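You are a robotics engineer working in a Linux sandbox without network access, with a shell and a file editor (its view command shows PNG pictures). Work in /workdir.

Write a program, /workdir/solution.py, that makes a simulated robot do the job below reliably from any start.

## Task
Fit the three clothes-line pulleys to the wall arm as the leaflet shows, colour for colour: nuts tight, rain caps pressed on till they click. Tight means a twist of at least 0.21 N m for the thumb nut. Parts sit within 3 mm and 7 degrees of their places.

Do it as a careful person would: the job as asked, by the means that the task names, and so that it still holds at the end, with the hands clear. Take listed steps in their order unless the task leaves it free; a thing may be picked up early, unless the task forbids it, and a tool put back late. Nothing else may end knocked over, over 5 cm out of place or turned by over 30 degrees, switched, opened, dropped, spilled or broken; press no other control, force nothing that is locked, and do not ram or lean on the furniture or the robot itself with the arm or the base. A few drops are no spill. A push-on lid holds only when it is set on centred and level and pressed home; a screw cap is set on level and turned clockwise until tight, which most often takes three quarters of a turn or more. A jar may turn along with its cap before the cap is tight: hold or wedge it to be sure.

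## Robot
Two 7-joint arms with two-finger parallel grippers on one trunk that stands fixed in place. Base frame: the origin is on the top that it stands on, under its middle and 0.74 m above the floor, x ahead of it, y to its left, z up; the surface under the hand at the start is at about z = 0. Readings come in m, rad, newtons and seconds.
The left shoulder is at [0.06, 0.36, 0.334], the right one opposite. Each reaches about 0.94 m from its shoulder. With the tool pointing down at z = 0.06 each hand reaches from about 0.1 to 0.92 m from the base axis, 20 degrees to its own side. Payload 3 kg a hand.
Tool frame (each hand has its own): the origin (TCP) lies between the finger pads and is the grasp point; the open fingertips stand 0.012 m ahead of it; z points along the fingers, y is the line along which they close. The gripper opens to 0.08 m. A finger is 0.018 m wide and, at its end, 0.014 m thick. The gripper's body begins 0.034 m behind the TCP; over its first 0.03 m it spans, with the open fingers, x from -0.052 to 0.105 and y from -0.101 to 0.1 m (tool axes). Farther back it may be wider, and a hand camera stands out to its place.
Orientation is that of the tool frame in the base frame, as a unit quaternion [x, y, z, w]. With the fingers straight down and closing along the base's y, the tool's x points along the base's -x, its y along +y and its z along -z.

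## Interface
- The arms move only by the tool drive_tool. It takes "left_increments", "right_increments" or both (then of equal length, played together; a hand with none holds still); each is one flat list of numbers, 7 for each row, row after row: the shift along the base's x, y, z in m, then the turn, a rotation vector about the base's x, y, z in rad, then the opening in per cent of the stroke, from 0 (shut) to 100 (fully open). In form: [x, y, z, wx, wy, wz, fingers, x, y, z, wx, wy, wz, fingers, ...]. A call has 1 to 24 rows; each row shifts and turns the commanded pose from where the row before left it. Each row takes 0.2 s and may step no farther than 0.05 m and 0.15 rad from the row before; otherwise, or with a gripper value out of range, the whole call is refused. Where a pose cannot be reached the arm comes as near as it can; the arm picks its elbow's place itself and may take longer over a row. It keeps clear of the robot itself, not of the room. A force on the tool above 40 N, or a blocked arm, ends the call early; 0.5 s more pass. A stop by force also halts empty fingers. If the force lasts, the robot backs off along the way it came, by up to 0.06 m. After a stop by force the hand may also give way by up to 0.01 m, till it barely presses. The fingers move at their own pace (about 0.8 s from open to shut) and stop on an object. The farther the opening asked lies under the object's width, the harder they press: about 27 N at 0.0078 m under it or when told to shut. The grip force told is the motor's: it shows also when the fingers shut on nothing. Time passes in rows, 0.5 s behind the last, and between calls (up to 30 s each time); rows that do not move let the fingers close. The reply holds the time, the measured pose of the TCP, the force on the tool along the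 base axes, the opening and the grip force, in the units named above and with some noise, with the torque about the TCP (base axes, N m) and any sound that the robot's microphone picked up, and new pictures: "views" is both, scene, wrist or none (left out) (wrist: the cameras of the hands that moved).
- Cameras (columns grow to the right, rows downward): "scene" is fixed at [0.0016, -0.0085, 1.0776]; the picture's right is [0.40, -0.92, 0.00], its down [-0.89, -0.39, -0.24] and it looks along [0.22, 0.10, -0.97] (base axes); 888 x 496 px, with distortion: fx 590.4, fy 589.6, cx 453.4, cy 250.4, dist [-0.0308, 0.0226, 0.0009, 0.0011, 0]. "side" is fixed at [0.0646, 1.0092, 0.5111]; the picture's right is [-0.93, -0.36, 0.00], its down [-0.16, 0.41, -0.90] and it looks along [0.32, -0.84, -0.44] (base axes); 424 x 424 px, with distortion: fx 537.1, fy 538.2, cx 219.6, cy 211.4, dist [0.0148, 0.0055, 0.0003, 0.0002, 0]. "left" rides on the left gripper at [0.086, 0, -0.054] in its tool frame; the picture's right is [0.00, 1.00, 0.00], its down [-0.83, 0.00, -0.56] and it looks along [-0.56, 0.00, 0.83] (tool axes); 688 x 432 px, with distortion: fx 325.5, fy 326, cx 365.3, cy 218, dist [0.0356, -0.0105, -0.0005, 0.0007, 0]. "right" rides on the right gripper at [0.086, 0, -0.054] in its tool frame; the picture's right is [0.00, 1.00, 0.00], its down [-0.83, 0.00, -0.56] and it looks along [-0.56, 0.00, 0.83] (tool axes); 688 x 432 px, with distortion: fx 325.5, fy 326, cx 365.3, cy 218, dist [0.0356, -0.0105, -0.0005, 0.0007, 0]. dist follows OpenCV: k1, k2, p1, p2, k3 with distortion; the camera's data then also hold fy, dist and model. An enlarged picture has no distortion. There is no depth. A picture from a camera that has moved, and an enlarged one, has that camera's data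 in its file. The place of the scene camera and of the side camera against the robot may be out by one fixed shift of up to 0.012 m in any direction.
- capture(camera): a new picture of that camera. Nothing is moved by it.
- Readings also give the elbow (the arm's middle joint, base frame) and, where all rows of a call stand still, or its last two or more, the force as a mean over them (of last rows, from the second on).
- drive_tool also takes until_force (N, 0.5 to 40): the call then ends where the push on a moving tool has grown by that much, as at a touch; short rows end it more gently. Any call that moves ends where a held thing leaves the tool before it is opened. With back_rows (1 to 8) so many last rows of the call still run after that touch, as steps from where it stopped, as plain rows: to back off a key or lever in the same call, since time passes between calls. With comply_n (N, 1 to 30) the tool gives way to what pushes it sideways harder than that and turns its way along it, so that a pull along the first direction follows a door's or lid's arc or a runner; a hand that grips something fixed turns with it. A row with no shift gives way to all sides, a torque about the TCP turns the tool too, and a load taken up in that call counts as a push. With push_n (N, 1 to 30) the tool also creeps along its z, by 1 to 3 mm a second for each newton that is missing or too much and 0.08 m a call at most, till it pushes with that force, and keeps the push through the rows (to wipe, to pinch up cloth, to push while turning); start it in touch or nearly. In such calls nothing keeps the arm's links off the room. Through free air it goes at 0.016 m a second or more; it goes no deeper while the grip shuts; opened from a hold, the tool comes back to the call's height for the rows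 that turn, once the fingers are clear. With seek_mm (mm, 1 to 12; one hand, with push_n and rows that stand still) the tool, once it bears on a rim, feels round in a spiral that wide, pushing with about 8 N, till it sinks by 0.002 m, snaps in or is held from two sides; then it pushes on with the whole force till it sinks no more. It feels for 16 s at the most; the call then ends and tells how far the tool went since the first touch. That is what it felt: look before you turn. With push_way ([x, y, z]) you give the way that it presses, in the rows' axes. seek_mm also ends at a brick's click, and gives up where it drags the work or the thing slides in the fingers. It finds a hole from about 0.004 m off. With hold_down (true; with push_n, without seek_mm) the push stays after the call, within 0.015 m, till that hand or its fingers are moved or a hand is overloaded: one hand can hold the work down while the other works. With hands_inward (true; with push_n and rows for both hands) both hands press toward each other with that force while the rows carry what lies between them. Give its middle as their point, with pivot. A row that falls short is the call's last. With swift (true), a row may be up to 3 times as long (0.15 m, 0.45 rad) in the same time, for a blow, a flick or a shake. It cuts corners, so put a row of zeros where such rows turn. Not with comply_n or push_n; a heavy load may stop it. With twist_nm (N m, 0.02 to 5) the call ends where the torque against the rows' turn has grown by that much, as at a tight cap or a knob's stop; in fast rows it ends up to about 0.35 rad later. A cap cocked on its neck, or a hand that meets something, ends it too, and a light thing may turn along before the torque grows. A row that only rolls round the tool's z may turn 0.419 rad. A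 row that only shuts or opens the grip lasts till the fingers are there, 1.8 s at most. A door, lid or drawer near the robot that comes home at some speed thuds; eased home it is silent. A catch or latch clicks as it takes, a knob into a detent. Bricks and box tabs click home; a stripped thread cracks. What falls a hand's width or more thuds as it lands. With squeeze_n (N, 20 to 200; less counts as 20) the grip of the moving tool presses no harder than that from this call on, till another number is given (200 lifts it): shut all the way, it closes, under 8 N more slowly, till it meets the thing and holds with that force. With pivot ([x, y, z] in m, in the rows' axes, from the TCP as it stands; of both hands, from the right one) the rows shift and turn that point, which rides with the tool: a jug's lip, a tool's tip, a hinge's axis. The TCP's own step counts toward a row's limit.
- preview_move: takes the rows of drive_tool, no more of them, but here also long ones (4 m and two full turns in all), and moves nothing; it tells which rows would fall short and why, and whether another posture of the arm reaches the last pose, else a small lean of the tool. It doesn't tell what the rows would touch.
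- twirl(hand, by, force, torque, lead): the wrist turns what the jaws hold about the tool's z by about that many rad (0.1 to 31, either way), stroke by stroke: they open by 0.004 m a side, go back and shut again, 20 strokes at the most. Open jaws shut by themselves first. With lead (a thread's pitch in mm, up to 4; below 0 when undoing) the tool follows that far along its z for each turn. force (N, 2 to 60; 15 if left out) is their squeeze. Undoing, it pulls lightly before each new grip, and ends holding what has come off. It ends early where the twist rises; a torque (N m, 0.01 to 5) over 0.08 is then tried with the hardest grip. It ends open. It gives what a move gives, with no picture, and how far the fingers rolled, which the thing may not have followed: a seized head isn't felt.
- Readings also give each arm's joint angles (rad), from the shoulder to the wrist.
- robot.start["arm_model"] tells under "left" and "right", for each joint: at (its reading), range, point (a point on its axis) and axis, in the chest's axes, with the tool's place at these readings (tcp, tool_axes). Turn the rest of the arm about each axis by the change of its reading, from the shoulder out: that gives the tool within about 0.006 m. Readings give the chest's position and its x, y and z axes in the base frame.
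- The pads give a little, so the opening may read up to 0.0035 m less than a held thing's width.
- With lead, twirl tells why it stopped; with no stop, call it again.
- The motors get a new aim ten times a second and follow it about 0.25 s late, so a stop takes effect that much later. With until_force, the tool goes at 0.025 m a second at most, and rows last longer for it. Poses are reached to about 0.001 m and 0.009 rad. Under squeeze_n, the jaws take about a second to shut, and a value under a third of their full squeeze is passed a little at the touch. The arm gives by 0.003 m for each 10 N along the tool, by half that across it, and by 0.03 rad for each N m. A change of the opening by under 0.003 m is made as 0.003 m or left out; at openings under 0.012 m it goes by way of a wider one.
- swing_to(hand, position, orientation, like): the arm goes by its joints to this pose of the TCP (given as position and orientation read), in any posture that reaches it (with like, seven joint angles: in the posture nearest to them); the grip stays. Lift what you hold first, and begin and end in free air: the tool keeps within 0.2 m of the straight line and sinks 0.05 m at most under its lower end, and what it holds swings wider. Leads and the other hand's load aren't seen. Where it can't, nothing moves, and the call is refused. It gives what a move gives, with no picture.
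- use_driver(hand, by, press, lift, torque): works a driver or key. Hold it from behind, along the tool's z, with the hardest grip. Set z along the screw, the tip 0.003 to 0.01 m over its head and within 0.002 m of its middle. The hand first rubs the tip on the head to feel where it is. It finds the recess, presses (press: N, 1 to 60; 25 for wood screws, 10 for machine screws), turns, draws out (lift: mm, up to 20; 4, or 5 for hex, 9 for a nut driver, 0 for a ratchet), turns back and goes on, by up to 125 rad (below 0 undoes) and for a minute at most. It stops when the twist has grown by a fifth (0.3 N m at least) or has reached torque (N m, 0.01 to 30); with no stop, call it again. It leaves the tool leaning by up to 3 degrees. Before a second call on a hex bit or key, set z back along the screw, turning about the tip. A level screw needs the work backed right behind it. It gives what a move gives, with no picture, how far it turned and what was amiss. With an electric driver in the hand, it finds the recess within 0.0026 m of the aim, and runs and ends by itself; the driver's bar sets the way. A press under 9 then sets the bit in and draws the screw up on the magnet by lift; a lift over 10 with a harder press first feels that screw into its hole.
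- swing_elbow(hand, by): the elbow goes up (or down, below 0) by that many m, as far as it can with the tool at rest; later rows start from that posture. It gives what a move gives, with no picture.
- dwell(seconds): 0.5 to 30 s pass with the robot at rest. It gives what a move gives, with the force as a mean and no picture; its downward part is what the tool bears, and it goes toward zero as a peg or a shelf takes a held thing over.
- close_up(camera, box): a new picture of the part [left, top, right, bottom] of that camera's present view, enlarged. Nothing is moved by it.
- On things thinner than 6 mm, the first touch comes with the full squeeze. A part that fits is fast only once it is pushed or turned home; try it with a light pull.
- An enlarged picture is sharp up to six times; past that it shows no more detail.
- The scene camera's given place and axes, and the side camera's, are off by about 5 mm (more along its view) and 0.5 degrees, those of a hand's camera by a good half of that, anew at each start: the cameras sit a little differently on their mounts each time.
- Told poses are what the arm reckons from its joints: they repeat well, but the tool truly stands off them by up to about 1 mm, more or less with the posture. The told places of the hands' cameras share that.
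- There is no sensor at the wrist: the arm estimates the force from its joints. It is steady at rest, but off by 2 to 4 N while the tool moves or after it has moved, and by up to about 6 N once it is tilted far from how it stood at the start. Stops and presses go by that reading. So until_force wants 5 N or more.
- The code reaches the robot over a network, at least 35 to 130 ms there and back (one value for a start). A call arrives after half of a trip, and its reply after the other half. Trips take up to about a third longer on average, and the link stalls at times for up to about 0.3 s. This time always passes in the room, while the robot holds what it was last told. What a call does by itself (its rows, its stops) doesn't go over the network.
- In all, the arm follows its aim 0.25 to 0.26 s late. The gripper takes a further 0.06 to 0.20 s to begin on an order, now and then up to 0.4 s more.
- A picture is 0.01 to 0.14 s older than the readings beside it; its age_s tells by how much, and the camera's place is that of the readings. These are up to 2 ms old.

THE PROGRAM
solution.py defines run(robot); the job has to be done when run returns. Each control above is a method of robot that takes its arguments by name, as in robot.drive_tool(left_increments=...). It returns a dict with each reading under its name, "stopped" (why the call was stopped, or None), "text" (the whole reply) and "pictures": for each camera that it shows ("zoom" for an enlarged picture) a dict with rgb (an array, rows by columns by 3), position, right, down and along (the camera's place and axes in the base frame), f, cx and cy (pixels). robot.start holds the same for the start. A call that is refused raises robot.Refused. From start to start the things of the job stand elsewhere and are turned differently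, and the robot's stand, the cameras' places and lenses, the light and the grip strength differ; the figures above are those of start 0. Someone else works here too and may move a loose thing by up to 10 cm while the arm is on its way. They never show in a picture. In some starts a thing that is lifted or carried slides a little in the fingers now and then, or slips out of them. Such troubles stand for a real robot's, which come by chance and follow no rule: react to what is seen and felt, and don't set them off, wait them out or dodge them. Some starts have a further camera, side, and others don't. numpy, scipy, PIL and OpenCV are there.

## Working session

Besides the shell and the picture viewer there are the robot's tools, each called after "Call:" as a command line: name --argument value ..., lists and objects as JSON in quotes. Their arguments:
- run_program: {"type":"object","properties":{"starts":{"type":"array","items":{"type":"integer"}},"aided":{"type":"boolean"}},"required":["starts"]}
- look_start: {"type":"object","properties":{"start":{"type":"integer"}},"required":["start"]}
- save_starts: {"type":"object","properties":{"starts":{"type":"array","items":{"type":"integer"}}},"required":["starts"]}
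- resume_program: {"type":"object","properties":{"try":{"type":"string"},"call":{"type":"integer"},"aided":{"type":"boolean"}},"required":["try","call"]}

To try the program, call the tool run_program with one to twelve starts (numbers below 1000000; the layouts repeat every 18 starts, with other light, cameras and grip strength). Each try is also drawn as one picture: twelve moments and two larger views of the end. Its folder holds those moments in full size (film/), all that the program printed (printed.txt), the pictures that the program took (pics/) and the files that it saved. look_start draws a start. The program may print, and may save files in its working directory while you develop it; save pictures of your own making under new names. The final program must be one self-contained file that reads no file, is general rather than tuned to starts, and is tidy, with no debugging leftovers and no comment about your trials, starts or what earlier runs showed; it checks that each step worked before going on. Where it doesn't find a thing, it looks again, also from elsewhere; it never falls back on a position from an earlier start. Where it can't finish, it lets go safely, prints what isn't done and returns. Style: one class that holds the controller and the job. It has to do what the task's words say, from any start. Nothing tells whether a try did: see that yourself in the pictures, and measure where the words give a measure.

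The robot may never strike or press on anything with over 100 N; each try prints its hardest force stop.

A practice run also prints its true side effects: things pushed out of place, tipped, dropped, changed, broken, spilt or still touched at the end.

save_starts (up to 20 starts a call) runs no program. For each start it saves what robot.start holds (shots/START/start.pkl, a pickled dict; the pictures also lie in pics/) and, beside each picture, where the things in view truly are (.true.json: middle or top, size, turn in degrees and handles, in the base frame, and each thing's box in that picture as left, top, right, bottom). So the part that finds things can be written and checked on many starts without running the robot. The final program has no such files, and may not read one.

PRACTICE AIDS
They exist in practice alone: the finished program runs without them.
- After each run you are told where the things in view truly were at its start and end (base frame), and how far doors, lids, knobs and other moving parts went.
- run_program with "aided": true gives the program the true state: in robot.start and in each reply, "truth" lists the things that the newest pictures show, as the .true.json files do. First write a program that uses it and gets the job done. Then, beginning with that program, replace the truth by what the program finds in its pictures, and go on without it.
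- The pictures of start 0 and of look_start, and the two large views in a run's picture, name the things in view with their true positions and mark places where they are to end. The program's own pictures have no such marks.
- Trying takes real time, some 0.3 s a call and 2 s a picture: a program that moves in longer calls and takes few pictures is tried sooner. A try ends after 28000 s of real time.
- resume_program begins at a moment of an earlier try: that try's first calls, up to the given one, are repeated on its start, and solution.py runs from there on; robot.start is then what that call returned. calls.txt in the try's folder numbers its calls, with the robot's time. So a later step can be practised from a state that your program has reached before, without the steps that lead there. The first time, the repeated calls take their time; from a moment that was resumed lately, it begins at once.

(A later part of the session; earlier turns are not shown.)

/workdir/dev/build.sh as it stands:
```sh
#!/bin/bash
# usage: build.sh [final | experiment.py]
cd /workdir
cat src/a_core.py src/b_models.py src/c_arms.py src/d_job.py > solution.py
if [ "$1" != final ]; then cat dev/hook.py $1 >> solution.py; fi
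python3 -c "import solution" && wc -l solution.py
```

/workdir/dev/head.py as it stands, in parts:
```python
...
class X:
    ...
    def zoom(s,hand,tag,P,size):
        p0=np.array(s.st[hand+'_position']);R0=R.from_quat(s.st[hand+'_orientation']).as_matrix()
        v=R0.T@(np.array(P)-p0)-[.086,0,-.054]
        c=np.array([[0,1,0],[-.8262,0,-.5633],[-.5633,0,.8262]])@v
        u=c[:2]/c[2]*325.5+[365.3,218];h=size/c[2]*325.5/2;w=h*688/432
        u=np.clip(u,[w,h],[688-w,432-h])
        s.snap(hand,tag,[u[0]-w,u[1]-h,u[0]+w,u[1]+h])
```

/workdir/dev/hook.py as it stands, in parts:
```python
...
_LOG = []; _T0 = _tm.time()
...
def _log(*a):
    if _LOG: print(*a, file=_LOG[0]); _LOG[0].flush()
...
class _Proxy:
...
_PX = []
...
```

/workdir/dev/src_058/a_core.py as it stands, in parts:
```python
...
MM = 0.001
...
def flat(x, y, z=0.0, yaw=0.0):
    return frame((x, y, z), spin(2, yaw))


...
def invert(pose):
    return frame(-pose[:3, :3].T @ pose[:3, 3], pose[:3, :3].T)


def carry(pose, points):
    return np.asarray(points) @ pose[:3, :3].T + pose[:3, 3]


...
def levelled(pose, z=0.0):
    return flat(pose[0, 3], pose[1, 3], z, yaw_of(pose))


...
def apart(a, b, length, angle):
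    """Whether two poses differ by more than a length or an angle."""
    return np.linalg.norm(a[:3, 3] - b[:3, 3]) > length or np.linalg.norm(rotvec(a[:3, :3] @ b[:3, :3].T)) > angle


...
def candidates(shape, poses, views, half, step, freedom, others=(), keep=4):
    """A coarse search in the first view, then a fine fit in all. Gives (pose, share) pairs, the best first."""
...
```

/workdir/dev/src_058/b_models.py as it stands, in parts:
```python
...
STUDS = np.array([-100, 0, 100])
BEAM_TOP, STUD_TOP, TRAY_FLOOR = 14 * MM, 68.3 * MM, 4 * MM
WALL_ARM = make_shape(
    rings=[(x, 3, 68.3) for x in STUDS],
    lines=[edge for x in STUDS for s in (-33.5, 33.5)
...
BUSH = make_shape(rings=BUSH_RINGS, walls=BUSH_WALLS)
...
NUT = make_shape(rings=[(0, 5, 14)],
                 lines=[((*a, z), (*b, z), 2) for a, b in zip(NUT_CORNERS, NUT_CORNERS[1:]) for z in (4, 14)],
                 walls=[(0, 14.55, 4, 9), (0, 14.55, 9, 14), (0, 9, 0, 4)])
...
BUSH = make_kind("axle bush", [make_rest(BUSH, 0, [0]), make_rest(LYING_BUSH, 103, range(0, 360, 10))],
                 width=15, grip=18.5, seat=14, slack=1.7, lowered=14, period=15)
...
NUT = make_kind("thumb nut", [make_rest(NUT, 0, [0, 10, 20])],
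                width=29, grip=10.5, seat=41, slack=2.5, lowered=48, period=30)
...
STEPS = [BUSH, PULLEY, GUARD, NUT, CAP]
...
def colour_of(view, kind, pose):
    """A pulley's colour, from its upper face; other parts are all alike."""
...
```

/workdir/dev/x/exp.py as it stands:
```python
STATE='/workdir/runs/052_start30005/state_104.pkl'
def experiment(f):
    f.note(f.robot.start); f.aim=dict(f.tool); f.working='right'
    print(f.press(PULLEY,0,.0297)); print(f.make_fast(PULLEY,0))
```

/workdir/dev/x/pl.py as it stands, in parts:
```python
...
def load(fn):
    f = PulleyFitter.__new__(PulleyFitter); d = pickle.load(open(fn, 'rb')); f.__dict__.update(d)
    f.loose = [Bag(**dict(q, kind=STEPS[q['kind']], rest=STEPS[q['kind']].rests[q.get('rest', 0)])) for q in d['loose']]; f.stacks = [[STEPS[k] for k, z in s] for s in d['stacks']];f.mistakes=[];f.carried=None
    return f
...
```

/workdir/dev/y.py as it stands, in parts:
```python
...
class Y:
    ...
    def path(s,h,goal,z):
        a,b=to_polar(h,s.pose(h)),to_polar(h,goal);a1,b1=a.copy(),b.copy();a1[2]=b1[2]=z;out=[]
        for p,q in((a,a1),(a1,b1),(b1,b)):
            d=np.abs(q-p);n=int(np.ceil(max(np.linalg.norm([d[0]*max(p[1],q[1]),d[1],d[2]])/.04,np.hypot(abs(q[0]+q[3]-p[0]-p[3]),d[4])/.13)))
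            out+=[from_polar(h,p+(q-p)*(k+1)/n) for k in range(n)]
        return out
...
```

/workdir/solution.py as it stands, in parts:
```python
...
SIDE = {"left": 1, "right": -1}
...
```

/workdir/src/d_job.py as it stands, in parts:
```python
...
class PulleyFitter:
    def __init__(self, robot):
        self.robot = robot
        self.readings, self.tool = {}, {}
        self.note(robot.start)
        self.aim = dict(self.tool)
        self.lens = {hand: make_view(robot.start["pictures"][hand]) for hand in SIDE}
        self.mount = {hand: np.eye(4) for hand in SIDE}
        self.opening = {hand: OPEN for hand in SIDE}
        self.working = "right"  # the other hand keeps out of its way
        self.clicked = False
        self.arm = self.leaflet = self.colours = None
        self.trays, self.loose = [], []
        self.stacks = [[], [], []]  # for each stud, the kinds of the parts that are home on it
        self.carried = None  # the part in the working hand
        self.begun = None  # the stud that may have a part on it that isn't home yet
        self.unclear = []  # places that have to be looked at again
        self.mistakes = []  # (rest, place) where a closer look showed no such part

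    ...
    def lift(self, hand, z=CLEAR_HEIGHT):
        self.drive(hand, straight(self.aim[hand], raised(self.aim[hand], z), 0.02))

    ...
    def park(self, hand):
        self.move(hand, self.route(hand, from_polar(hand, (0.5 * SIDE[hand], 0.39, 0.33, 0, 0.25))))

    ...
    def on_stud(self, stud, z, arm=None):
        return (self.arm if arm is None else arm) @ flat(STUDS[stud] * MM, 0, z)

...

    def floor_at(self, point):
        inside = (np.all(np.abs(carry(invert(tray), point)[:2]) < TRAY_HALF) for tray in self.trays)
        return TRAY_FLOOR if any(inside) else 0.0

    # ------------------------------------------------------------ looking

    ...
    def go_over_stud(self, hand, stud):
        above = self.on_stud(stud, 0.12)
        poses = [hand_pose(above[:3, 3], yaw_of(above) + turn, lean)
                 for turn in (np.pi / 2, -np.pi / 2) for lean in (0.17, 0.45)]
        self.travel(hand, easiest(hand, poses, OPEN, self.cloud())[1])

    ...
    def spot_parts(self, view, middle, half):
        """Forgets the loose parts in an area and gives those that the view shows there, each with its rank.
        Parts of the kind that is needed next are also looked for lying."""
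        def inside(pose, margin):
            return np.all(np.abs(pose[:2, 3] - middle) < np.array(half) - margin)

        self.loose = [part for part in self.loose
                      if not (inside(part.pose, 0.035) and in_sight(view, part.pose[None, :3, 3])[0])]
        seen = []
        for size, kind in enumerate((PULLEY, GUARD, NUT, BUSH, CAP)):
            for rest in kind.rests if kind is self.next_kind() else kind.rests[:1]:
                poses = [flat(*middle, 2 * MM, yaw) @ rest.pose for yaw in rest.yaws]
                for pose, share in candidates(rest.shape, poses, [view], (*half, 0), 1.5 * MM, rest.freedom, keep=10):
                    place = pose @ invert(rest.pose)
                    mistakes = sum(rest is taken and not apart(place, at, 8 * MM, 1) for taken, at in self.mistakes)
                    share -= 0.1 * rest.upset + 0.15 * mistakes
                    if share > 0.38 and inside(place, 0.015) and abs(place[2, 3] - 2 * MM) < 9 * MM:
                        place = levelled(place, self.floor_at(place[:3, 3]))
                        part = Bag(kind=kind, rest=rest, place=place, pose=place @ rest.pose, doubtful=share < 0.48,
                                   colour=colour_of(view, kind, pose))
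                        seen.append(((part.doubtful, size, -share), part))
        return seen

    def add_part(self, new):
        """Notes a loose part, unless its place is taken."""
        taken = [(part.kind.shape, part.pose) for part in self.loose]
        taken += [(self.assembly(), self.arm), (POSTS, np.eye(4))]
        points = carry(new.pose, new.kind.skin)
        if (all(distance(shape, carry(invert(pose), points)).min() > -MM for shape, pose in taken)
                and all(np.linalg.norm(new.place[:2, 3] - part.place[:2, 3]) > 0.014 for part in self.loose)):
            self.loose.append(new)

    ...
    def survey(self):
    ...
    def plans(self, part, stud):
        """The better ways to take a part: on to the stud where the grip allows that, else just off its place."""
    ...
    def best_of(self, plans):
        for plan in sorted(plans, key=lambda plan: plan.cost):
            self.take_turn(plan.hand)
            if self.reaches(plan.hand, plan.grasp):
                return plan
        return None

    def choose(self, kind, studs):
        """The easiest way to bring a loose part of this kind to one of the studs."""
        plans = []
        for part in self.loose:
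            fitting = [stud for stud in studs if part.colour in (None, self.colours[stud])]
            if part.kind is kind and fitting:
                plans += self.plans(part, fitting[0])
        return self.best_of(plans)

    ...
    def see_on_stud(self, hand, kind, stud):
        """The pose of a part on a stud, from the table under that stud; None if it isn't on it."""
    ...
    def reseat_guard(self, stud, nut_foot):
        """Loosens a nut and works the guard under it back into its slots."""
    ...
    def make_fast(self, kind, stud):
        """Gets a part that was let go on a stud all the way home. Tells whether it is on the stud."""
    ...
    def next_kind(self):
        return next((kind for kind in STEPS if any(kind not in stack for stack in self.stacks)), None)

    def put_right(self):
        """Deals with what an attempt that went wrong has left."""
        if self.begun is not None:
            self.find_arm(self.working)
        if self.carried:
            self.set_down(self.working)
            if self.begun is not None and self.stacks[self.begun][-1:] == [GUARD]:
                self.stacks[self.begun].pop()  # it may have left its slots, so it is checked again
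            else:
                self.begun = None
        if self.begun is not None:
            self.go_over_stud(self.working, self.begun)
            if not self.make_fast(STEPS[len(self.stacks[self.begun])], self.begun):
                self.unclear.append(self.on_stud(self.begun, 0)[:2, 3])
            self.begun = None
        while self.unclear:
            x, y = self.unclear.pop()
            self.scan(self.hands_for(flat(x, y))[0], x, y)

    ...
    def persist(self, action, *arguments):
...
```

```bash
cd /workdir; cmp solution.py runs/058_start50016/solution.py && echo same; grep -v drive_tool runs/058_start50007/calls.txt | awk '$1>40' | sed 's/ s / /' | tr '\n' ';'; python3 - <<'E'
import cv2,glob,numpy as np,os
fs=sorted(glob.glob('runs/058_start50007/pics/*.png'))
print([os.path.basename(f)[:-4] for f in fs])
fs=[f for f in fs if 'zoom' in f or 1][-44:]
z=[f for f in fs if 'zoom' in f][-20:]
ims=[]
for f in z:
    im=cv2.resize(cv2.imread(f),(400,251));cv2.putText(im,os.path.basename(f)[:-4],(5,18),0,.6,(0,255,255),2);ims.append(im)
cv2.imwrite('dev/m.png',np.vstack([np.hstack(ims[i:i+4]) for i in range(0,20,4)]))
E
```

```text
same
48 94.9 close_up;49 95.1 capture;50 99.7 preview_move;52 104.0 close_up;60 118.9 capture;63 126.2 close_up;64 126.3 capture;66 129.1 close_up;67 132.8 close_up;69 139.0 close_up;70 142.9 close_up;71 148.0 preview_move;73 150.8 close_up;78 161.2 close_up;79 161.5 capture;86 173.5 close_up;87 173.7 capture;101 220.7 close_up;102 220.9 capture;116 266.7 close_up;117 266.8 capture;131 313.2 close_up;132 313.3 capture;146 359.4 close_up;147 359.5 capture;161 403.6 close_up;162 403.8 capture;176 449.6 close_up;177 449.7 capture;191 497.5 close_up;192 497.7 capture;['000_left', '000_right', '000_scene', '000_side', '006_left', '009_left',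 '010_zoom', '012_left', '013_zoom', '014_zoom', '015_zoom', '018_left', '020_zoom', '021_zoom', '028_right', '029_zoom', '030_zoom', '031_zoom', '034_right', '036_zoom', '037_zoom', '043_zoom', '050_zoom', '051_left', '061_zoom', '062_left', '066_zoom', '075_left', '079_zoom', '080_left', '082_zoom', '083_zoom', '086_zoom', '087_zoom', '092_zoom', '098_zoom', '099_left', '107_zoom', '108_left', '126_zoom', '127_left', '144_zoom', '145_left', '162_zoom', '163_left', '180_zoom', '181_left', '197_zoom', '198_left', '214_zoom', '215_left', '231_zoom', '232_left']
```

View /workdir/dev/m.png

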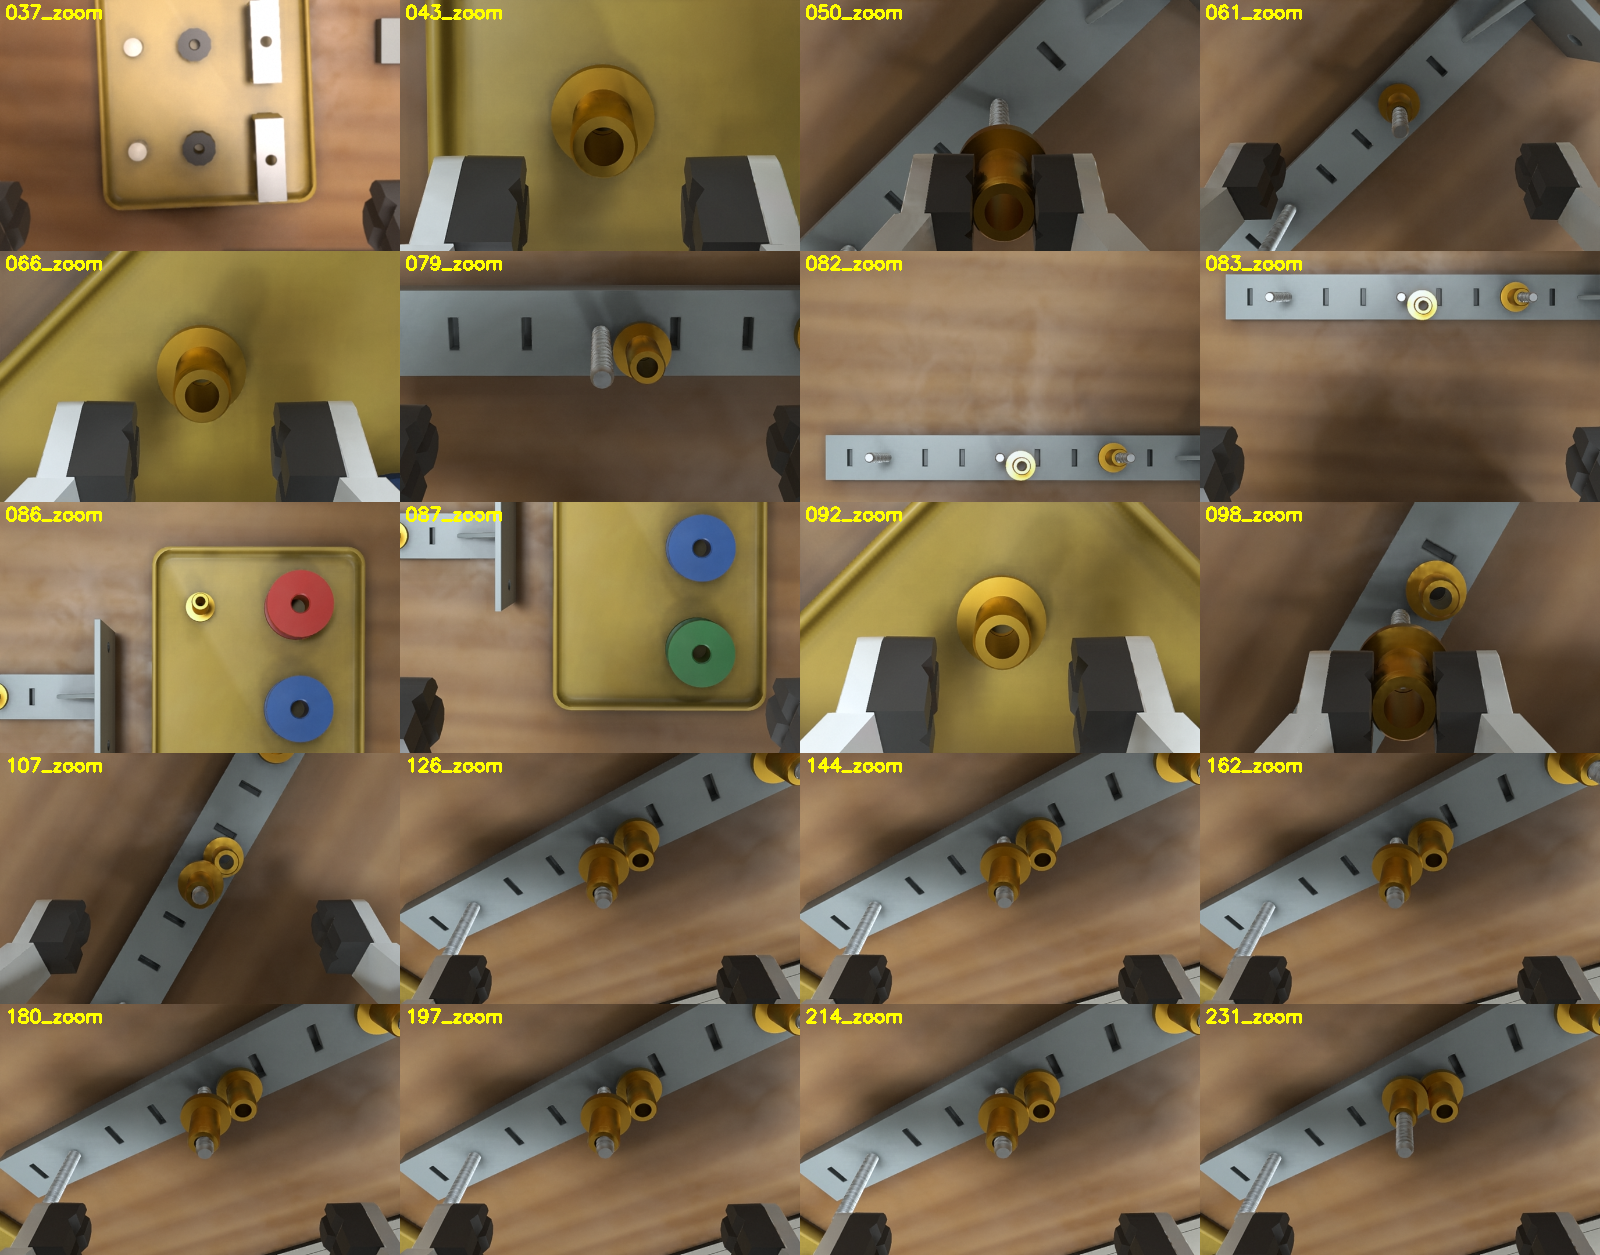

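```bash
cd /workdir; cp solution.py dev/solution_058.py; python3 - <<'E'
p='src/d_job.py';s=open(p).read()
def rep(a,b):
    global s
    assert s.count(a)==1,a
    s=s.replace(a,b)
rep('''        self.mistakes = []  # (rest''','''        self.levels = [TRAY_FLOOR / 2]  # the heights at which parts are looked for
        self.mistakes = []  # (rest''')
rep('''    def floor_at(self, point):
''','''    def floor_at(self, point):
        along, across, _ = carry(invert(self.arm), point)
        if BEAM_ENDS[0] < along < BEAM_ENDS[1] and abs(across) < BEAM_HALF:
            return BEAM_TOP
''')
rep('''        Parts of the kind that is needed next are also looked for lying."""''','''        Parts of the kind that is needed next are also looked for lying and, after a drop, on the beam."""''')
old=s[s.index("            for rest in kind.rests if kind is self.next_kind()"):s.index("        return seen\n")]
rep(old,'''            ways = list(itertools.product(kind.rests, self.levels))
            for rest, level in ways if kind is self.next_kind() else ways[:1]:
                poses = [flat(*middle, level, yaw) @ rest.pose for yaw in rest.yaws]
                for pose, share in candidates(rest.shape, poses, [view], (*half, 0), 1.5 * MM, rest.freedom, keep=10):
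                    place = pose @ invert(rest.pose)
                    floor = self.floor_at(place[:3, 3])
                    mistakes = sum(rest is taken and not apart(place, at, 8 * MM, 1) for taken, at in self.mistakes)
                    share -= 0.1 * rest.upset + 0.15 * mistakes
                    if share > 0.38 and inside(place, 0.015) and np.abs(level - [floor, place[2, 3]]).max() < 9 * MM:
                        place = levelled(place, floor)
                        part = Bag(kind=kind, rest=rest, place=place, pose=place @ rest.pose, doubtful=share < 0.48,
                                   colour=colour_of(view, kind, pose))
                        seen.append(((part.doubtful, size, -share), part))
'''.replace("np.abs(level - [floor, place[2, 3]]).max()","max(abs(floor - level), abs(place[2, 3] - level))").replace(
"                    if share > 0.38 and inside(place, 0.015) and max(abs(floor - level), abs(place[2, 3] - level)) < 9 * MM:",
"                    off_level = max(abs(floor - level), abs(place[2, 3] - level))\n                    if share > 0.38 and inside(place, 0.015) and off_level < 9 * MM:"))
rep('''        points = carry(new.pose, new.kind.skin)
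''','''        places = [part.place for part in self.loose] + [self.on_stud(stud, 0) for stud in range(len(STUDS))]
        points = carry(new.pose, new.kind.skin)
''')
rep("all(np.linalg.norm(new.place[:2, 3] - part.place[:2, 3]) > 0.014 for part in self.loose)","all(np.linalg.norm(new.place[:2, 3] - place[:2, 3]) > 0.014 for place in places)")
rep('''        """The easiest way to bring a loose part of this kind to one of the studs."""''','''        """The easiest way to bring a loose part of this kind to one of the studs.
        One that lies on the beam is in the way, so it comes first."""''')
rep('''                plans += self.plans(part, fitting[0])
        return self.best_of(plans)''','''                plans += self.plans(part, fitting[0])
        return self.best_of(plan for plan in plans if plan.part.place[2, 3] == BEAM_TOP) or self.best_of(plans)''')
rep('''                self.unclear.append(self.on_stud(self.begun, 0)[:2, 3])
''','''                self.unclear.append(self.on_stud(self.begun, 0)[:2, 3])
                self.levels[1:] = [BEAM_TOP]
''')
open(p,'w').write(s)
p='src/b_models.py';s=open(p).read()
rep("BEAM_TOP, STUD_TOP, TRAY_FLOOR = 14 * MM, 68.3 * MM, 4 * MM\n","BEAM_TOP, STUD_TOP, TRAY_FLOOR = 14 * MM, 68.3 * MM, 4 * MM\nBEAM_ENDS, BEAM_HALF = (-160 * MM, 155 * MM), 20 * MM  # from its rib to its tip\n")
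open(p,'w').write(s)
E
grep -n -A6 "^def levelled" src/a_core.py; grep -n -A22 "^def candidates" src/a_core.py
cat > dev/x/fresh.py <<'E'
def fresh(robot, stacks):
    """A fitter for a resumed run, made by a new survey."""
    pics={h:robot.capture(camera=h)['pictures'][h] for h in SIDE}
    first=_pk.load(open(START,'rb')) if 'START' in globals() else {}
    robot.start=dict(robot.start,pictures=pics)
    f=PulleyFitter(robot);f.stacks=stacks
    robot.start=dict(robot.start,**{'left_joint angles':[0.234,-0.147,0.112,2.337,0.021,0.949,0.333],'right_joint angles':[0.122,-0.094,0.099,2.25,0.01,0.986,0.215]})
    return f
def run(robot):
    _LOG[:]=[open('log.txt','w')];p=_Proxy(robot);_PX[:]=[p];_LF[:]=[open('loc.pkl','wb')]
    try: experiment(p)
    except Exception:
        _log(_tb.format_exc());print(_tb.format_exc().splitlines()[-1][:200])
E
cat dev/x/fresh.py > dev/x/exp.py; cat >> dev/x/exp.py <<'E'
def experiment(p):
    f=fresh(p,[[BUSH],[],[]]);f.working='left';f.survey();f.begun=1
    for n in (2,3): f.persist(f.fit_parts,n)
    print(f.stacks and [len(s) for s in f.stacks])
E
dev/build.sh dev/x/exp.py; sed -n 52,60p runs/058_start50007/calls.txt | tr '\n' ';'
```

```text
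65:def levelled(pose, z=0.0):
66-    return flat(pose[0, 3], pose[1, 3], z, yaw_of(pose))
67-
68-
69-def rotvec(axes):
70-    return Rotation.from_matrix(axes).as_rotvec()
71-
379:def candidates(shape, poses, views, half, step, freedom, others=(), keep=4):
380-    """A coarse search in the first view, then a fine fit in all. Gives (pose, share) pairs, the best first."""
381-    reaches = [r for r in (5 * MM, 3 * MM, 2 * MM) if r < 1.6 * step] + [1.2 * MM, 0.7 * MM, 0.4 * MM, 0.3 * MM]
382-    found = [fit(shape, start, views, freedom, reaches, others)
383-             for start in search(shape, poses, views[0], half, step, others, keep)]
384-    if step > 2.5 * MM:
385-        near = (1.5 * step, 1.5 * step, 0)
386-        found = [max(rough, locate(shape, [rough[0]], views, near, MM, freedom, others, 2), key=share_of)
387-                 for rough in found]
388-    return sorted(found + [(poses[0], 0.0)], key=share_of, reverse=True)
389-
390-
391-def locate(*args, **options):
392-    return candidates(*args, **options)[0]
393-
394-
395-def share_of(found):
396-    return found[1]
1613 solution.py
52 104.0 s close_up;53 105.2 s drive_tool;54 107.5 s drive_tool;55 108.9 s drive_tool;56 113.7 s drive_tool;57 115.0 s drive_tool;58 116.0 s drive_tool;59 118.7 s drive_tool;60 118.9 s capture;
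```

Call:
resume_program --try "058_start50007" --call 59

```text
start 50007: the program ran to its end; ended at 246 s after 80 calls; force stops 0; side effects: none; picture: runs/059_start50007/film.png
truly, at the start (base frame, m): wall arm middle [0.335, 0.17, 0.034], turned -90.0 degrees; axle bush middle [0.253, 0.428, 0.016], turned -90.0 degrees; green pulley middle [0.437, 0.515, 0.013], turned -90.0 degrees; line guard middle [0.236, -0.119, 0.02], turned 2.0 degrees; axle bush middle [0.345, 0.428, 0.016], turned -90.0 degrees; red pulley middle [0.253, 0.515, 0.013], turned -90.0 degrees; line guard middle [0.336, -0.115, 0.02], turned 2.0 degrees; axle bush middle [0.437, 0.428, 0.016], turned -90.0 degrees; blue pulley middle [0.345, 0.515, 0.013], turned -90.0 degrees; line guard middle [0.435, -0.111, 0.02], turned 2.0 degrees; thumb nut middle [0.246, -0.179, 0.011], turned -88.0 degrees; rain cap middle [0.248, -0.233, 0.013], turned -88.0 degrees; thumb nut middle [0.338, -0.175, 0.011], turned -88.0 degrees; rain cap middle [0.34, -0.229, 0.013], turned -88.0 degrees; thumb nut middle [0.43, -0.171, 0.011], turned -88.0 degrees; rain cap middle [0.432, -0.225, 0.013], turned -88.0 degrees
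truly, at the end (base frame, m): wall arm middle [0.335, 0.17, 0.034], turned -90.0 degrees; axle bush middle [0.335, 0.045, 0.026], turned 165.0 degrees; green pulley middle [0.437, 0.515, 0.013], turned -90.0 degrees; line guard middle [0.236, -0.119, 0.02], turned 2.0 degrees; axle bush middle [0.335, 0.145, 0.026], turned 66.0 degrees; red pulley middle [0.253, 0.515, 0.013], turned -90.0 degrees; line guard middle [0.336, -0.115, 0.02], turned 2.0 degrees; axle bush middle [0.335, 0.245, 0.026], turned -135.0 degrees; blue pulley middle [0.345, 0.515, 0.013], turned -90.0 degrees; line guard middle [0.435, -0.111, 0.02], turned 2.0 degrees; thumb nut middle [0.246, -0.179, 0.011], turned -88.0 degrees; rain cap middle [0.248, -0.233, 0.013], turned -88.0 degrees; thumb nut middle [0.338, -0.175, 0.011], turned -88.0 degrees; rain cap middle [0.34, -0.229, 0.013], turned -88.0 degrees; thumb nut middle [0.43, -0.171, 0.011], turned -88.0 degrees; rain cap middle [0.432, -0.225, 0.013], turned -88.0 degrees
[1, 1, 1]
```

```bash
cd /workdir; grep "loose\|^> pick\|^< make_fast" runs/059_start50007/log.txt | cut -c1-420; cat dev/x/fresh.py > dev/x/exp.py; cat >> dev/x/exp.py <<'E'
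def experiment(p):
    f=fresh(p,[STEPS[:4],STEPS[:3],STEPS[:3]]);f.working='right';f.lift('right',.2);f.park('right');f.working='left';f.survey()
    f.go_over_stud('right',1);pose=f.see_on_stud('right',NUT,1);foot=carry(pose,NUT.skin)[:,2].max()-NUT.height;print('foot',foot)
    f.reseat_guard(1,foot)
    pose=f.see_on_stud(f.working,NUT,1);print('foot',carry(pose,NUT.skin)[:,2].max()-NUT.height)
    print(f.make_fast(NUT,1))
E
dev/build.sh dev/x/exp.py; sed -n 386,390p runs/057_start40009/calls.txt | tr '\n' ';'
```

```text
  loose [('pulley', 'green', 437, 515, 0, ''), ('pulley', 'red', 253, 515, 0, ''), ('pulley', 'blue', 345, 515, 0, ''), ('bush', '', 253, 428, 0, '')]
  loose [('pulley', 'green', 437, 515, 0, ''), ('pulley', 'red', 253, 515, 0, ''), ('pulley', 'blue', 345, 515, 0, ''), ('bush', '', 253, 428, 0, ''), ('guard', '', 336, -115, 0, ''), ('guard', '', 237, -120, 0, ''), ('guard', '', 434, -112, 0, ''), ('nut', '', 338, -175, 0, ''), ('nut', '', 246, -179, 0, ''), ('nut', '', 431, -172, 0, ''), ('cap', '', 340, -229, 0, ''), ('cap', '', 432, -225, 0, ''), ('cap', '', 248
< make_fast False
  loose [('pulley', 'green', 437, 515, 0, ''), ('pulley', 'red', 253, 515, 0, ''), ('pulley', 'blue', 345, 515, 0, ''), ('bush', '', 253, 428, 0, ''), ('guard', '', 336, -115, 0, ''), ('guard', '', 237, -120, 0, ''), ('guard', '', 434, -112, 0, ''), ('nut', '', 338, -175, 0, ''), ('nut', '', 246, -179, 0, ''), ('nut', '', 431, -172, 0, ''), ('cap', '', 340, -229, 0, ''), ('cap', '', 432, -225, 0, ''), ('cap', '', 248
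> pick (plan(left axle bush None stud 1 polar [-35. 344.  36.  80.  30.])) [393/20]
< make_fast True
> pick (plan(left axle bush None stud 2 polar [ 20. 207.  25.  25.  35.])) [486/22]
< make_fast True
1615 solution.py
386 727.3 s drive_tool;387 728.6 s drive_tool;388 730.0 s drive_tool;389 730.0 s close_up;390 730.1 s capture;
```

Call:
resume_program --try "057_start40009" --call 388

```text
start 40009: the program ran to its end; ended at 888 s after 97 calls; force stops 1, the hardest at 76 N; side effects: none; picture: runs/060_start40009/film.png
truly, at the start (base frame, m): wall arm middle [0.289, 0.106, 0.034], turned -91.0 degrees; axle bush middle [0.193, 0.352, 0.016], turned -83.0 degrees; green pulley middle [0.365, 0.461, 0.013], turned -83.0 degrees; line guard middle [0.192, -0.136, 0.02], turned -3.0 degrees; axle bush middle [0.284, 0.363, 0.016], turned -83.0 degrees; red pulley middle [0.182, 0.439, 0.013], turned -83.0 degrees; line guard middle [0.291, -0.141, 0.02], turned -3.0 degrees; axle bush middle [0.375, 0.375, 0.016], turned -83.0 degrees; blue pulley middle [0.273, 0.45, 0.013], turned -83.0 degrees; line guard middle [0.39, -0.146, 0.02], turned -3.0 degrees; thumb nut middle [0.196, -0.196, 0.011], turned -93.0 degrees; rain cap middle [0.194, -0.25, 0.013], turned -93.0 degrees; thumb nut middle [0.288, -0.201, 0.011], turned -93.0 degrees; rain cap middle [0.286, -0.255, 0.013], turned -93.0 degrees; thumb nut middle [0.38, -0.205, 0.011], turned -93.0 degrees; rain cap middle [0.377, -0.259, 0.013], turned -93.0 degrees
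truly, at the end (base frame, m): wall arm middle [0.287, 0.104, 0.034], turned -93.0 degrees; axle bush middle [0.281, -0.02, 0.026], turned -115.0 degrees; green pulley middle [0.292, 0.18, 0.027], turned -177.0 degrees; line guard middle [0.281, -0.02, 0.025], turned -93.0 degrees; red pulley middle [0.286, 0.08, 0.027], turned -70.0 degrees; line guard middle [0.286, 0.079, 0.025], turned -94.0 degrees; axle bush middle [0.291, 0.18, 0.026], turned -147.0 degrees; blue pulley middle [0.281, -0.021, 0.027], turned 168.0 degrees; line guard middle [0.291, 0.179, 0.025], turned -93.0 degrees; thumb nut middle [0.196, -0.196, 0.011], turned -93.0 degrees; rain cap middle [0.194, -0.25, 0.013], turned -93.0 degrees; thumb nut middle [0.286, 0.08, 0.048], turned -56.0 degrees; rain cap middle [0.286, -0.255, 0.013], turned -93.0 degrees; thumb nut middle [0.292, 0.179, 0.048], turned -57.0 degrees; rain cap middle [0.377, -0.259, 0.013], turned -93.0 degrees; pulley leaflet middle [0.568, 0.138, 0.133], turned -92.0 degrees
foot 0.04436828678834119
foot 0.0442091645212828
True
```

```bash
cd /workdir; awk '/> reseat_guard/{p=1} p' runs/060_start40009/log.txt | cut -c1-200 | grep -v "n1 d" | head -70; awk '/> reseat_guard/{p=1} p' runs/060_start40009/log.txt | grep "n1 d" | sed 's/.*F/F/' | tr '\n' ' '; grep -c "stopped" runs/060_start40009/log.txt
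```

```text
> reseat_guard (1, 0.0444) [3453/18]
> turn_nut (1, 0.0444) [3453/18]
   #38 t786 r n8 d[ 0.  -0.1 -5. ] w-0.65 g51  -> [286.7  77.5 115.8] F [-0.1, 0.2, -0.1] Tz -0.06 gap 41.4 0.1  
   #39 t789 r n15 d[  0.    0.  -54.1] w0.00 g51 {'until_force': 8} -> [286.7  78.   61.6] F [-0.9, -0.5, 1.8] Tz 0.01 gap 41.4 0.1  
   #40 t790 r n2 d[0. 0. 0.] w0.00 g0 {'squeeze_n': 40} -> [286.6  78.2  61.6] F [0.3, 1.1, 1.3] Tz 0.04 gap 28.6 31.1  
   #41 t795 r n23 d[0. 0. 1.] w5.20 g0  -> [286.9  76.8  61.9] F [-1.8, -2.7, -0.1] Tz -0.02 gap 28.6 31.2  
   #42 t796 r n2 d[0. 0. 0.] w0.00 g51  -> [286.9  78.1  62.1] F [-1.0, -0.2, -1.4] Tz -0.01 gap 40.6 0.1  
   #43 t798 r n4 d[ 0.   0.  53.1] w0.00 g51  -> [286.6  77.6 115.5] F [0.5, -1.0, -1.6] Tz -0.02 gap 40.6 0.0  
< turn_nut False
> see_on_stud (right, thumb nut, 1) [3537/18]
   #44 t799 r n2 d[0. 0. 0.] w0.00 g100  -> [286.6  77.6 115.4] F [0.5, -1.1, -1.4] Tz -0.01 gap 79.7 0.0  
   #45 close_up [128, 84, 567, 361] P22 
   #46 capture  P23 
     locate measure_arm [287.1  78.1  -1.4  -0.   -0.  -92.9] share 0.86 L17
     locate see_on_stud [287.2  77.8  42.4   0.    0.1 -81.9] share 0.71 L18
< see_on_stud [ 0.3  0.  44.  -0.1  0.1 10.9]
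   #47 t806 r n24 d[ 200.3 -358.7  122.9] w-2.85 g100  -> [ 486.9 -280.6  238.8] F [-0.6, 1.4, 0.1] Tz -0.04 gap 79.7 0.0  
   #48 t810 r n19 d[ -84.5 -265.9   92.1] w-2.14 g100  -> [ 402.3 -546.8  330.2] F [-0.5, 0.0, -0.4] Tz 0.0 gap 79.7 0.0  
   #49 preview every row is in reach
   #50 t815 l n20 d[-115.1 -468.9 -247.1] w-0.55 g100  -> [287.   77.9  83.3] F [2.2, 0.9, -0.7] Tz 0.06 gap 80.0 0.1  
   #51 t816 l n2 d[  0.   0. -15.] w0.00 g100  -> [286.5  78.6  68.3] F [1.1, 0.6, 0.2] Tz 0.11 gap 80.0 0.2  
   #52 t818 l n8 d[  0.   0. -25.] w0.00 g100 {'until_force': 8} -> [287.3  77.9  43. ] F [1.5, 1.1, -1.1] Tz 0.05 gap 80.0 0.0  
   #53 t820 l n2 d[0. 0. 0.] w0.00 g0 {'squeeze_n': 30} -> [287.3  78.1  43. ] F [1.9, -0.1, -0.8] Tz 0.04 gap 69.6 30.9  
   #54 t822 l n24 d[ 0.  0. -9.] w0.00 g0 {'until_force': 12} -> [287.8  78.1  43. ] F [1.7, -0.7, -1.9] Tz 0.1 gap 69.4 30.9 stopped in row 9 (left hand): the force on the tool changed by as much as 
> let_go (left) [3621/19]
   #55 t823 l n2 d[0. 0. 0.] w0.00 g99  -> [287.7  78.2  42.9] F [1.9, -1.1, -0.5] Tz 0.08 gap 79.5 0.0  
   #56 t825 l n5 d[ 0.  0. 72.] w0.00 g99  -> [287.1  78.6 114.6] F [0.8, -1.7, -2.4] Tz -0.03 gap 79.5 0.0  
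> see_on_stud (left, thumb nut, 1) [3629/19]
   #57 t826 l n2 d[0. 0. 0.] w0.00 g100  -> [287.3  78.6 114.6] F [0.7, -1.7, -2.4] Tz -0.04 gap 79.5 0.0  
   #58 close_up [190, 124, 541, 344] P24 
   #59 capture  P25 
     locate measure_arm [286.5  78.8  -1.2   0.    0.  -92.8] share 0.76 L19
     locate see_on_stud [286.6  78.9  43.1   0.   -0.  -81.7] share 0.87 L20
< see_on_stud [-0.   0.1 44.2  0.   0.  11.1]
> make_fast (thumb nut, 1) [3633/20]
> see_on_stud (left, thumb nut, 1) [3633/20]
   #60 t827 l n2 d[0. 0. 0.] w0.00 g100  -> [287.3  78.6 114.6] F [0.7, -1.7, -2.5] Tz -0.03 gap 79.5 0.0  
   #61 close_up [193, 123, 544, 343] P26 
   #62 capture  P27 
     locate measure_arm [286.5  78.8  -1.2   0.    0.  -92.8] share 0.74 L21
     locate see_on_stud [286.6  78.9  43.1  -0.   -0.  -81.7] share 0.88 L22
< see_on_stud [ 0.   0.1 44.2 -0.  -0.  11.1]
> turn_nut (1, 0.0442) [3639/21]
   #63 t831 l n10 d[-1.3  0.8  0. ] w0.96 g51  -> [286.3  78.7 114.5] F [1.0, -1.4, -2.4] Tz -0.07 gap 40.5 0.1  
   #64 t834 l n15 d[  0.    0.  -54.3] w0.00 g51 {'until_force': 8} -> [286.   79.2  60.2] F [1.1, -0.8, -1.5] Tz 0.06 gap 40.5 0.0  
   #65 t836 l n2 d[0. 0. 0.] w0.00 g0 {'squeeze_n': 30} -> [286.1  79.1  60.3] F [1.9, -0.2, -0.2] Tz 0.05 gap 28.5 30.7  
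   #66 t841 l n23 d[ 0.  0. -1.] w-5.20 g0  -> [286.   79.   59.6] F [1.5, -1.6, -2.4] Tz 0.15 gap 28.5 30.8  
   #67 t842 l n2 d[0. 0. 0.] w0.00 g51  -> [286.   79.   59.6] F [1.5, -0.1, -2.4] Tz 0.19 gap 41.4 0.1  
   #68 t846 l n16 d[0. 0. 0.] w5.20 g51  -> [286.1  79.2  59.4] F [3.2, -0.5, -0.9] Tz 0.08 gap 41.4 0.0  
   #69 t847 l n2 d[0. 0. 0.] w0.00 g0 {'squeeze_n': 30} -> [286.   79.3  59.3] F [1.8, 0.2, 0.9] Tz 0.1 gap 28.5 30.4  
   #70 t852 l n23 d[ 0.  0. -1.] w-5.20 g0  -> [285.6  79.7  58.5] F [-0.5, 5.1, 4.2] Tz -0.01 gap 28.5 30.8  
   #71 t853 l n2 d[0. 0. 0.] w0.00 g51  -> [285.9  78.6  58.8] F [4.1, -0.1, -1.9] Tz -0.06 gap 41.4 0.0  
   #72 t857 l n16 d[0. 0. 0.] w5.20 g51  -> [285.4  79.1  58.5] F [1.5, -0.6, -1.8] Tz 0.03 gap 41.4 0.1  
   #73 t858 l n2 d[0. 0. 0.] w0.00 g0 {'squeeze_n': 30} -> [285.5  79.1  58.1] F [0.6, 1.6, -1.0] Tz 0.07 gap 28.5 31.0  
   #74 t864 l n23 d[ 0.   0.  -1.1] w-5.20 g0  -> [285.5  78.9  57.4] F [1.1, -0.4, -1.5] Tz 0.15 gap 28.5 30.9  
   #75 t865 l n2 d[0. 0. 0.] w0.00 g51  -> [285.5  78.9  57.4] F [0.7, 0.3, -1.9] Tz -0.02 gap 41.4 0.1  
   #76 t869 l n16 d[0. 0. 0.] w5.20 g51  -> [285.8  79.3  57.4] F [0.6, 0.7, -1.5] Tz -0.05 gap 41.4 0.0  
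   #77 t870 l n2 d[0. 0. 0.] w0.00 g0 {'squeeze_n': 30} -> [285.6  79.7  57.3] F [-1.1, 1.7, -0.3] Tz 0.05 gap 28.6 30.8  
   #78 t873 l n12 d[ 0.   0.  -0.1] w-2.50 g0  -> [285.6  78.8  57.4] F [1.1, -1.1, 0.0] Tz 0.04 gap 29.0 31.1  
> twist_held (left) [3940/21]
< twist_held 0.4600
   #93 t885 l n2 d[0. 0. 0.] w0.00 g51  -> [285.8  78.3  57.6] F [0.6, 0.8, -1.2] Tz 0.01 gap 40.6 0.0  
   #94 t886 l n4 d[ 0.   0.  57.5] w0.00 g51  -> [286.   78.9 115.2] F [2.2, -0.8, -3.1] Tz 0.03 gap 40.6 0.1  
< turn_nut True
> see_on_stud (left, thumb nut, 1) [4059/21]
   #95 t888 l n2 d[0. 0. 0.] w0.00 g100  -> [286.   79.1 115.2] F [1.7, -0.8, -1.0] Tz -0.01 gap 79.5 0.1  
   #96 close_up [126, 81, 588, 371] P28 
   #97 capture  P29 
     locate measure_arm [285.7  79.8  -1.1   0.   -0.  -93.1] share 0.72 L23
     locate see_on_stud [285.7  79.7  40.2   0.3  -0.3 -86.2] share 0.73 L24
F [0.3, -2.0, -0.9] Tz 0.18 gap 28.8 30.1   F [0.0, -1.3, -1.0] Tz 0.12 gap 28.6 30.8   F [-2.4, -1.9, -2.1] Tz 0.27 gap 28.5 30.9   F [1.2, 0.5, -0.9] Tz 0.23 gap 28.5 31.1   F [0.0, -1.7, -0.6] Tz 0.57 gap 28.5 30.8   F [1.8, -1.5, -2.3] Tz 0.49 gap 28.6 31.4   F [0.8, 0.3, 1.5] Tz 0.44 gap 29.0 30.7   F [1.5, -1.7, -1.3] Tz 0.36 gap 29.0 31.2   F [2.4, -1.2, -0.9] Tz 0.26 gap 29.1 31.5   F [0.2, -1.6, -0.6] Tz 0.28 gap 29.1 31.0   F [1.9, 1.9, 0.5] Tz 0.16 gap 29.1 31.1   F [-2.8, -0.1, 0.0] Tz 0.3 gap 29.0 30.9   F [1.2, -2.3, -1.5] Tz 0.24 gap 28.8 31.8   F [-1.5, 3.8, -1.4] Tz 0.11 gap 28.6 30.8   1
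```

```bash
cd /workdir; awk '$1>=250 && $1<=390 {printf "%s:%.1f%s ",$1,$2-p,($4=="drive_tool"?"":"*")} {p=$2}' runs/057_start40009/calls.txt; echo; grep -B3 -A3 "see_on_stud" runs/060_start40009/log.txt | head -12 | cut -c1-160; python3 - <<'E'
import cv2,glob,numpy as np,os
z=sorted(glob.glob('runs/060_start40009/pics/*zoom.png'))[-5:];z=z[:3]+z[-1:]
ims=[]
for f in z:
    im=cv2.resize(cv2.imread(f),(688,432));cv2.putText(im,os.path.basename(f)[:-4],(5,18),0,.6,(0,255,255),2);ims.append(im)
cv2.imwrite('dev/m.png',np.vstack([np.hstack(ims[i:i+2]) for i in (0,2)]))
E
```

```text
250:0.0* 251:0.1* 252:6.6 253:1.2 254:3.3 255:1.2 256:5.1 257:1.6 258:3.8 259:1.3 260:5.2 261:2.0 262:3.8 263:1.2 264:5.1 265:1.2 266:3.8 267:1.1 268:5.3 269:1.2 270:3.8 271:1.2 272:5.1 273:1.2 274:3.9 275:1.1 276:5.2 277:1.1 278:3.8 279:1.4 280:5.1 281:1.3 282:3.8 283:1.4 284:4.5 285:0.7 286:0.8 287:0.8 288:0.7 289:0.8 290:0.7 291:0.8 292:0.7 293:0.7 294:0.8 295:0.8 296:0.7 297:0.8 298:0.7 299:1.2 300:3.7 301:1.3 302:3.0 303:0.8 304:0.7 305:0.8 306:0.7 307:0.8 308:0.7 309:0.7 310:0.8 311:0.7 312:0.8 313:0.7 314:0.8 315:0.8 316:0.7 317:1.1 318:1.4 319:1.4 320:0.0* 321:0.1* 322:3.2* 323:4.0 324:0.0* 325:1.2 326:2.1 327:1.4 328:3.8 329:0.1* 330:0.1* 331:2.0 332:2.5 333:2.2 334:1.2 335:1.3 336:1.3 337:0.1* 338:0.1* 339:6.8 340:1.0 341:3.3 342:1.4 343:5.1 344:1.4 345:3.7 346:1.4 347:5.1 348:1.2 349:3.7 350:1.4 351:5.1 352:1.2 353:3.7 354:1.2 355:5.1 356:1.1 357:3.8 358:1.2 359:5.1 360:2.0 361:3.8 362:1.3 363:5.2 364:1.1 365:3.8 366:1.3 367:5.2 368:1.1 369:3.8 370:1.3 371:3.8 372:0.7 373:0.8 374:0.7 375:0.8 376:0.7 377:0.8 378:0.7 379:0.8 380:0.7 381:0.8 382:0.8 383:0.7 384:0.8 385:0.7 386:1.4 387:1.3 388:1.4 389:0.0* 390:0.1* 
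   #33 close_up [213, 180, 520, 373] P19 
  loose [('nut', '', 195, -195, 0, ''), ('cap', '', 285, -253, 0, ''), ('cap', '', 193, -249, 0, ''), ('cap', '', 376, -258, 0, '')]
   #34 t781 r n12 d[ -42.1  271.  -182.1] w-0.06 g100  -> [286.2  77.5 120.7] F [-0.7, 0.0, 0.5] Tz 0.02 gap 79.5 0.1  
> see_on_stud (right, thumb nut, 1) [3448/17]
   #35 t782 r n2 d[0. 0. 0.] w0.00 g100  -> [286.4  77.3 120.9] F [-0.5, -0.1, 0.5] Tz 0.01 gap 79.5 0.0  
   #36 close_up [216, 197, 519, 387] P20 
   #37 capture  P21 
     locate measure_arm [286.6  77.7  -1.   -0.   -0.  -93.3] share 0.72 L15
     locate see_on_stud [286.5  77.7  43.3   0.3   0.1 -81.9] share 0.90 L16
< see_on_stud [-0.1 -0.  44.3  0.1  0.3 11.5]
> reseat_guard (1, 0.0444) [3453/18]
> turn_nut (1, 0.0444) [3453/18]
```

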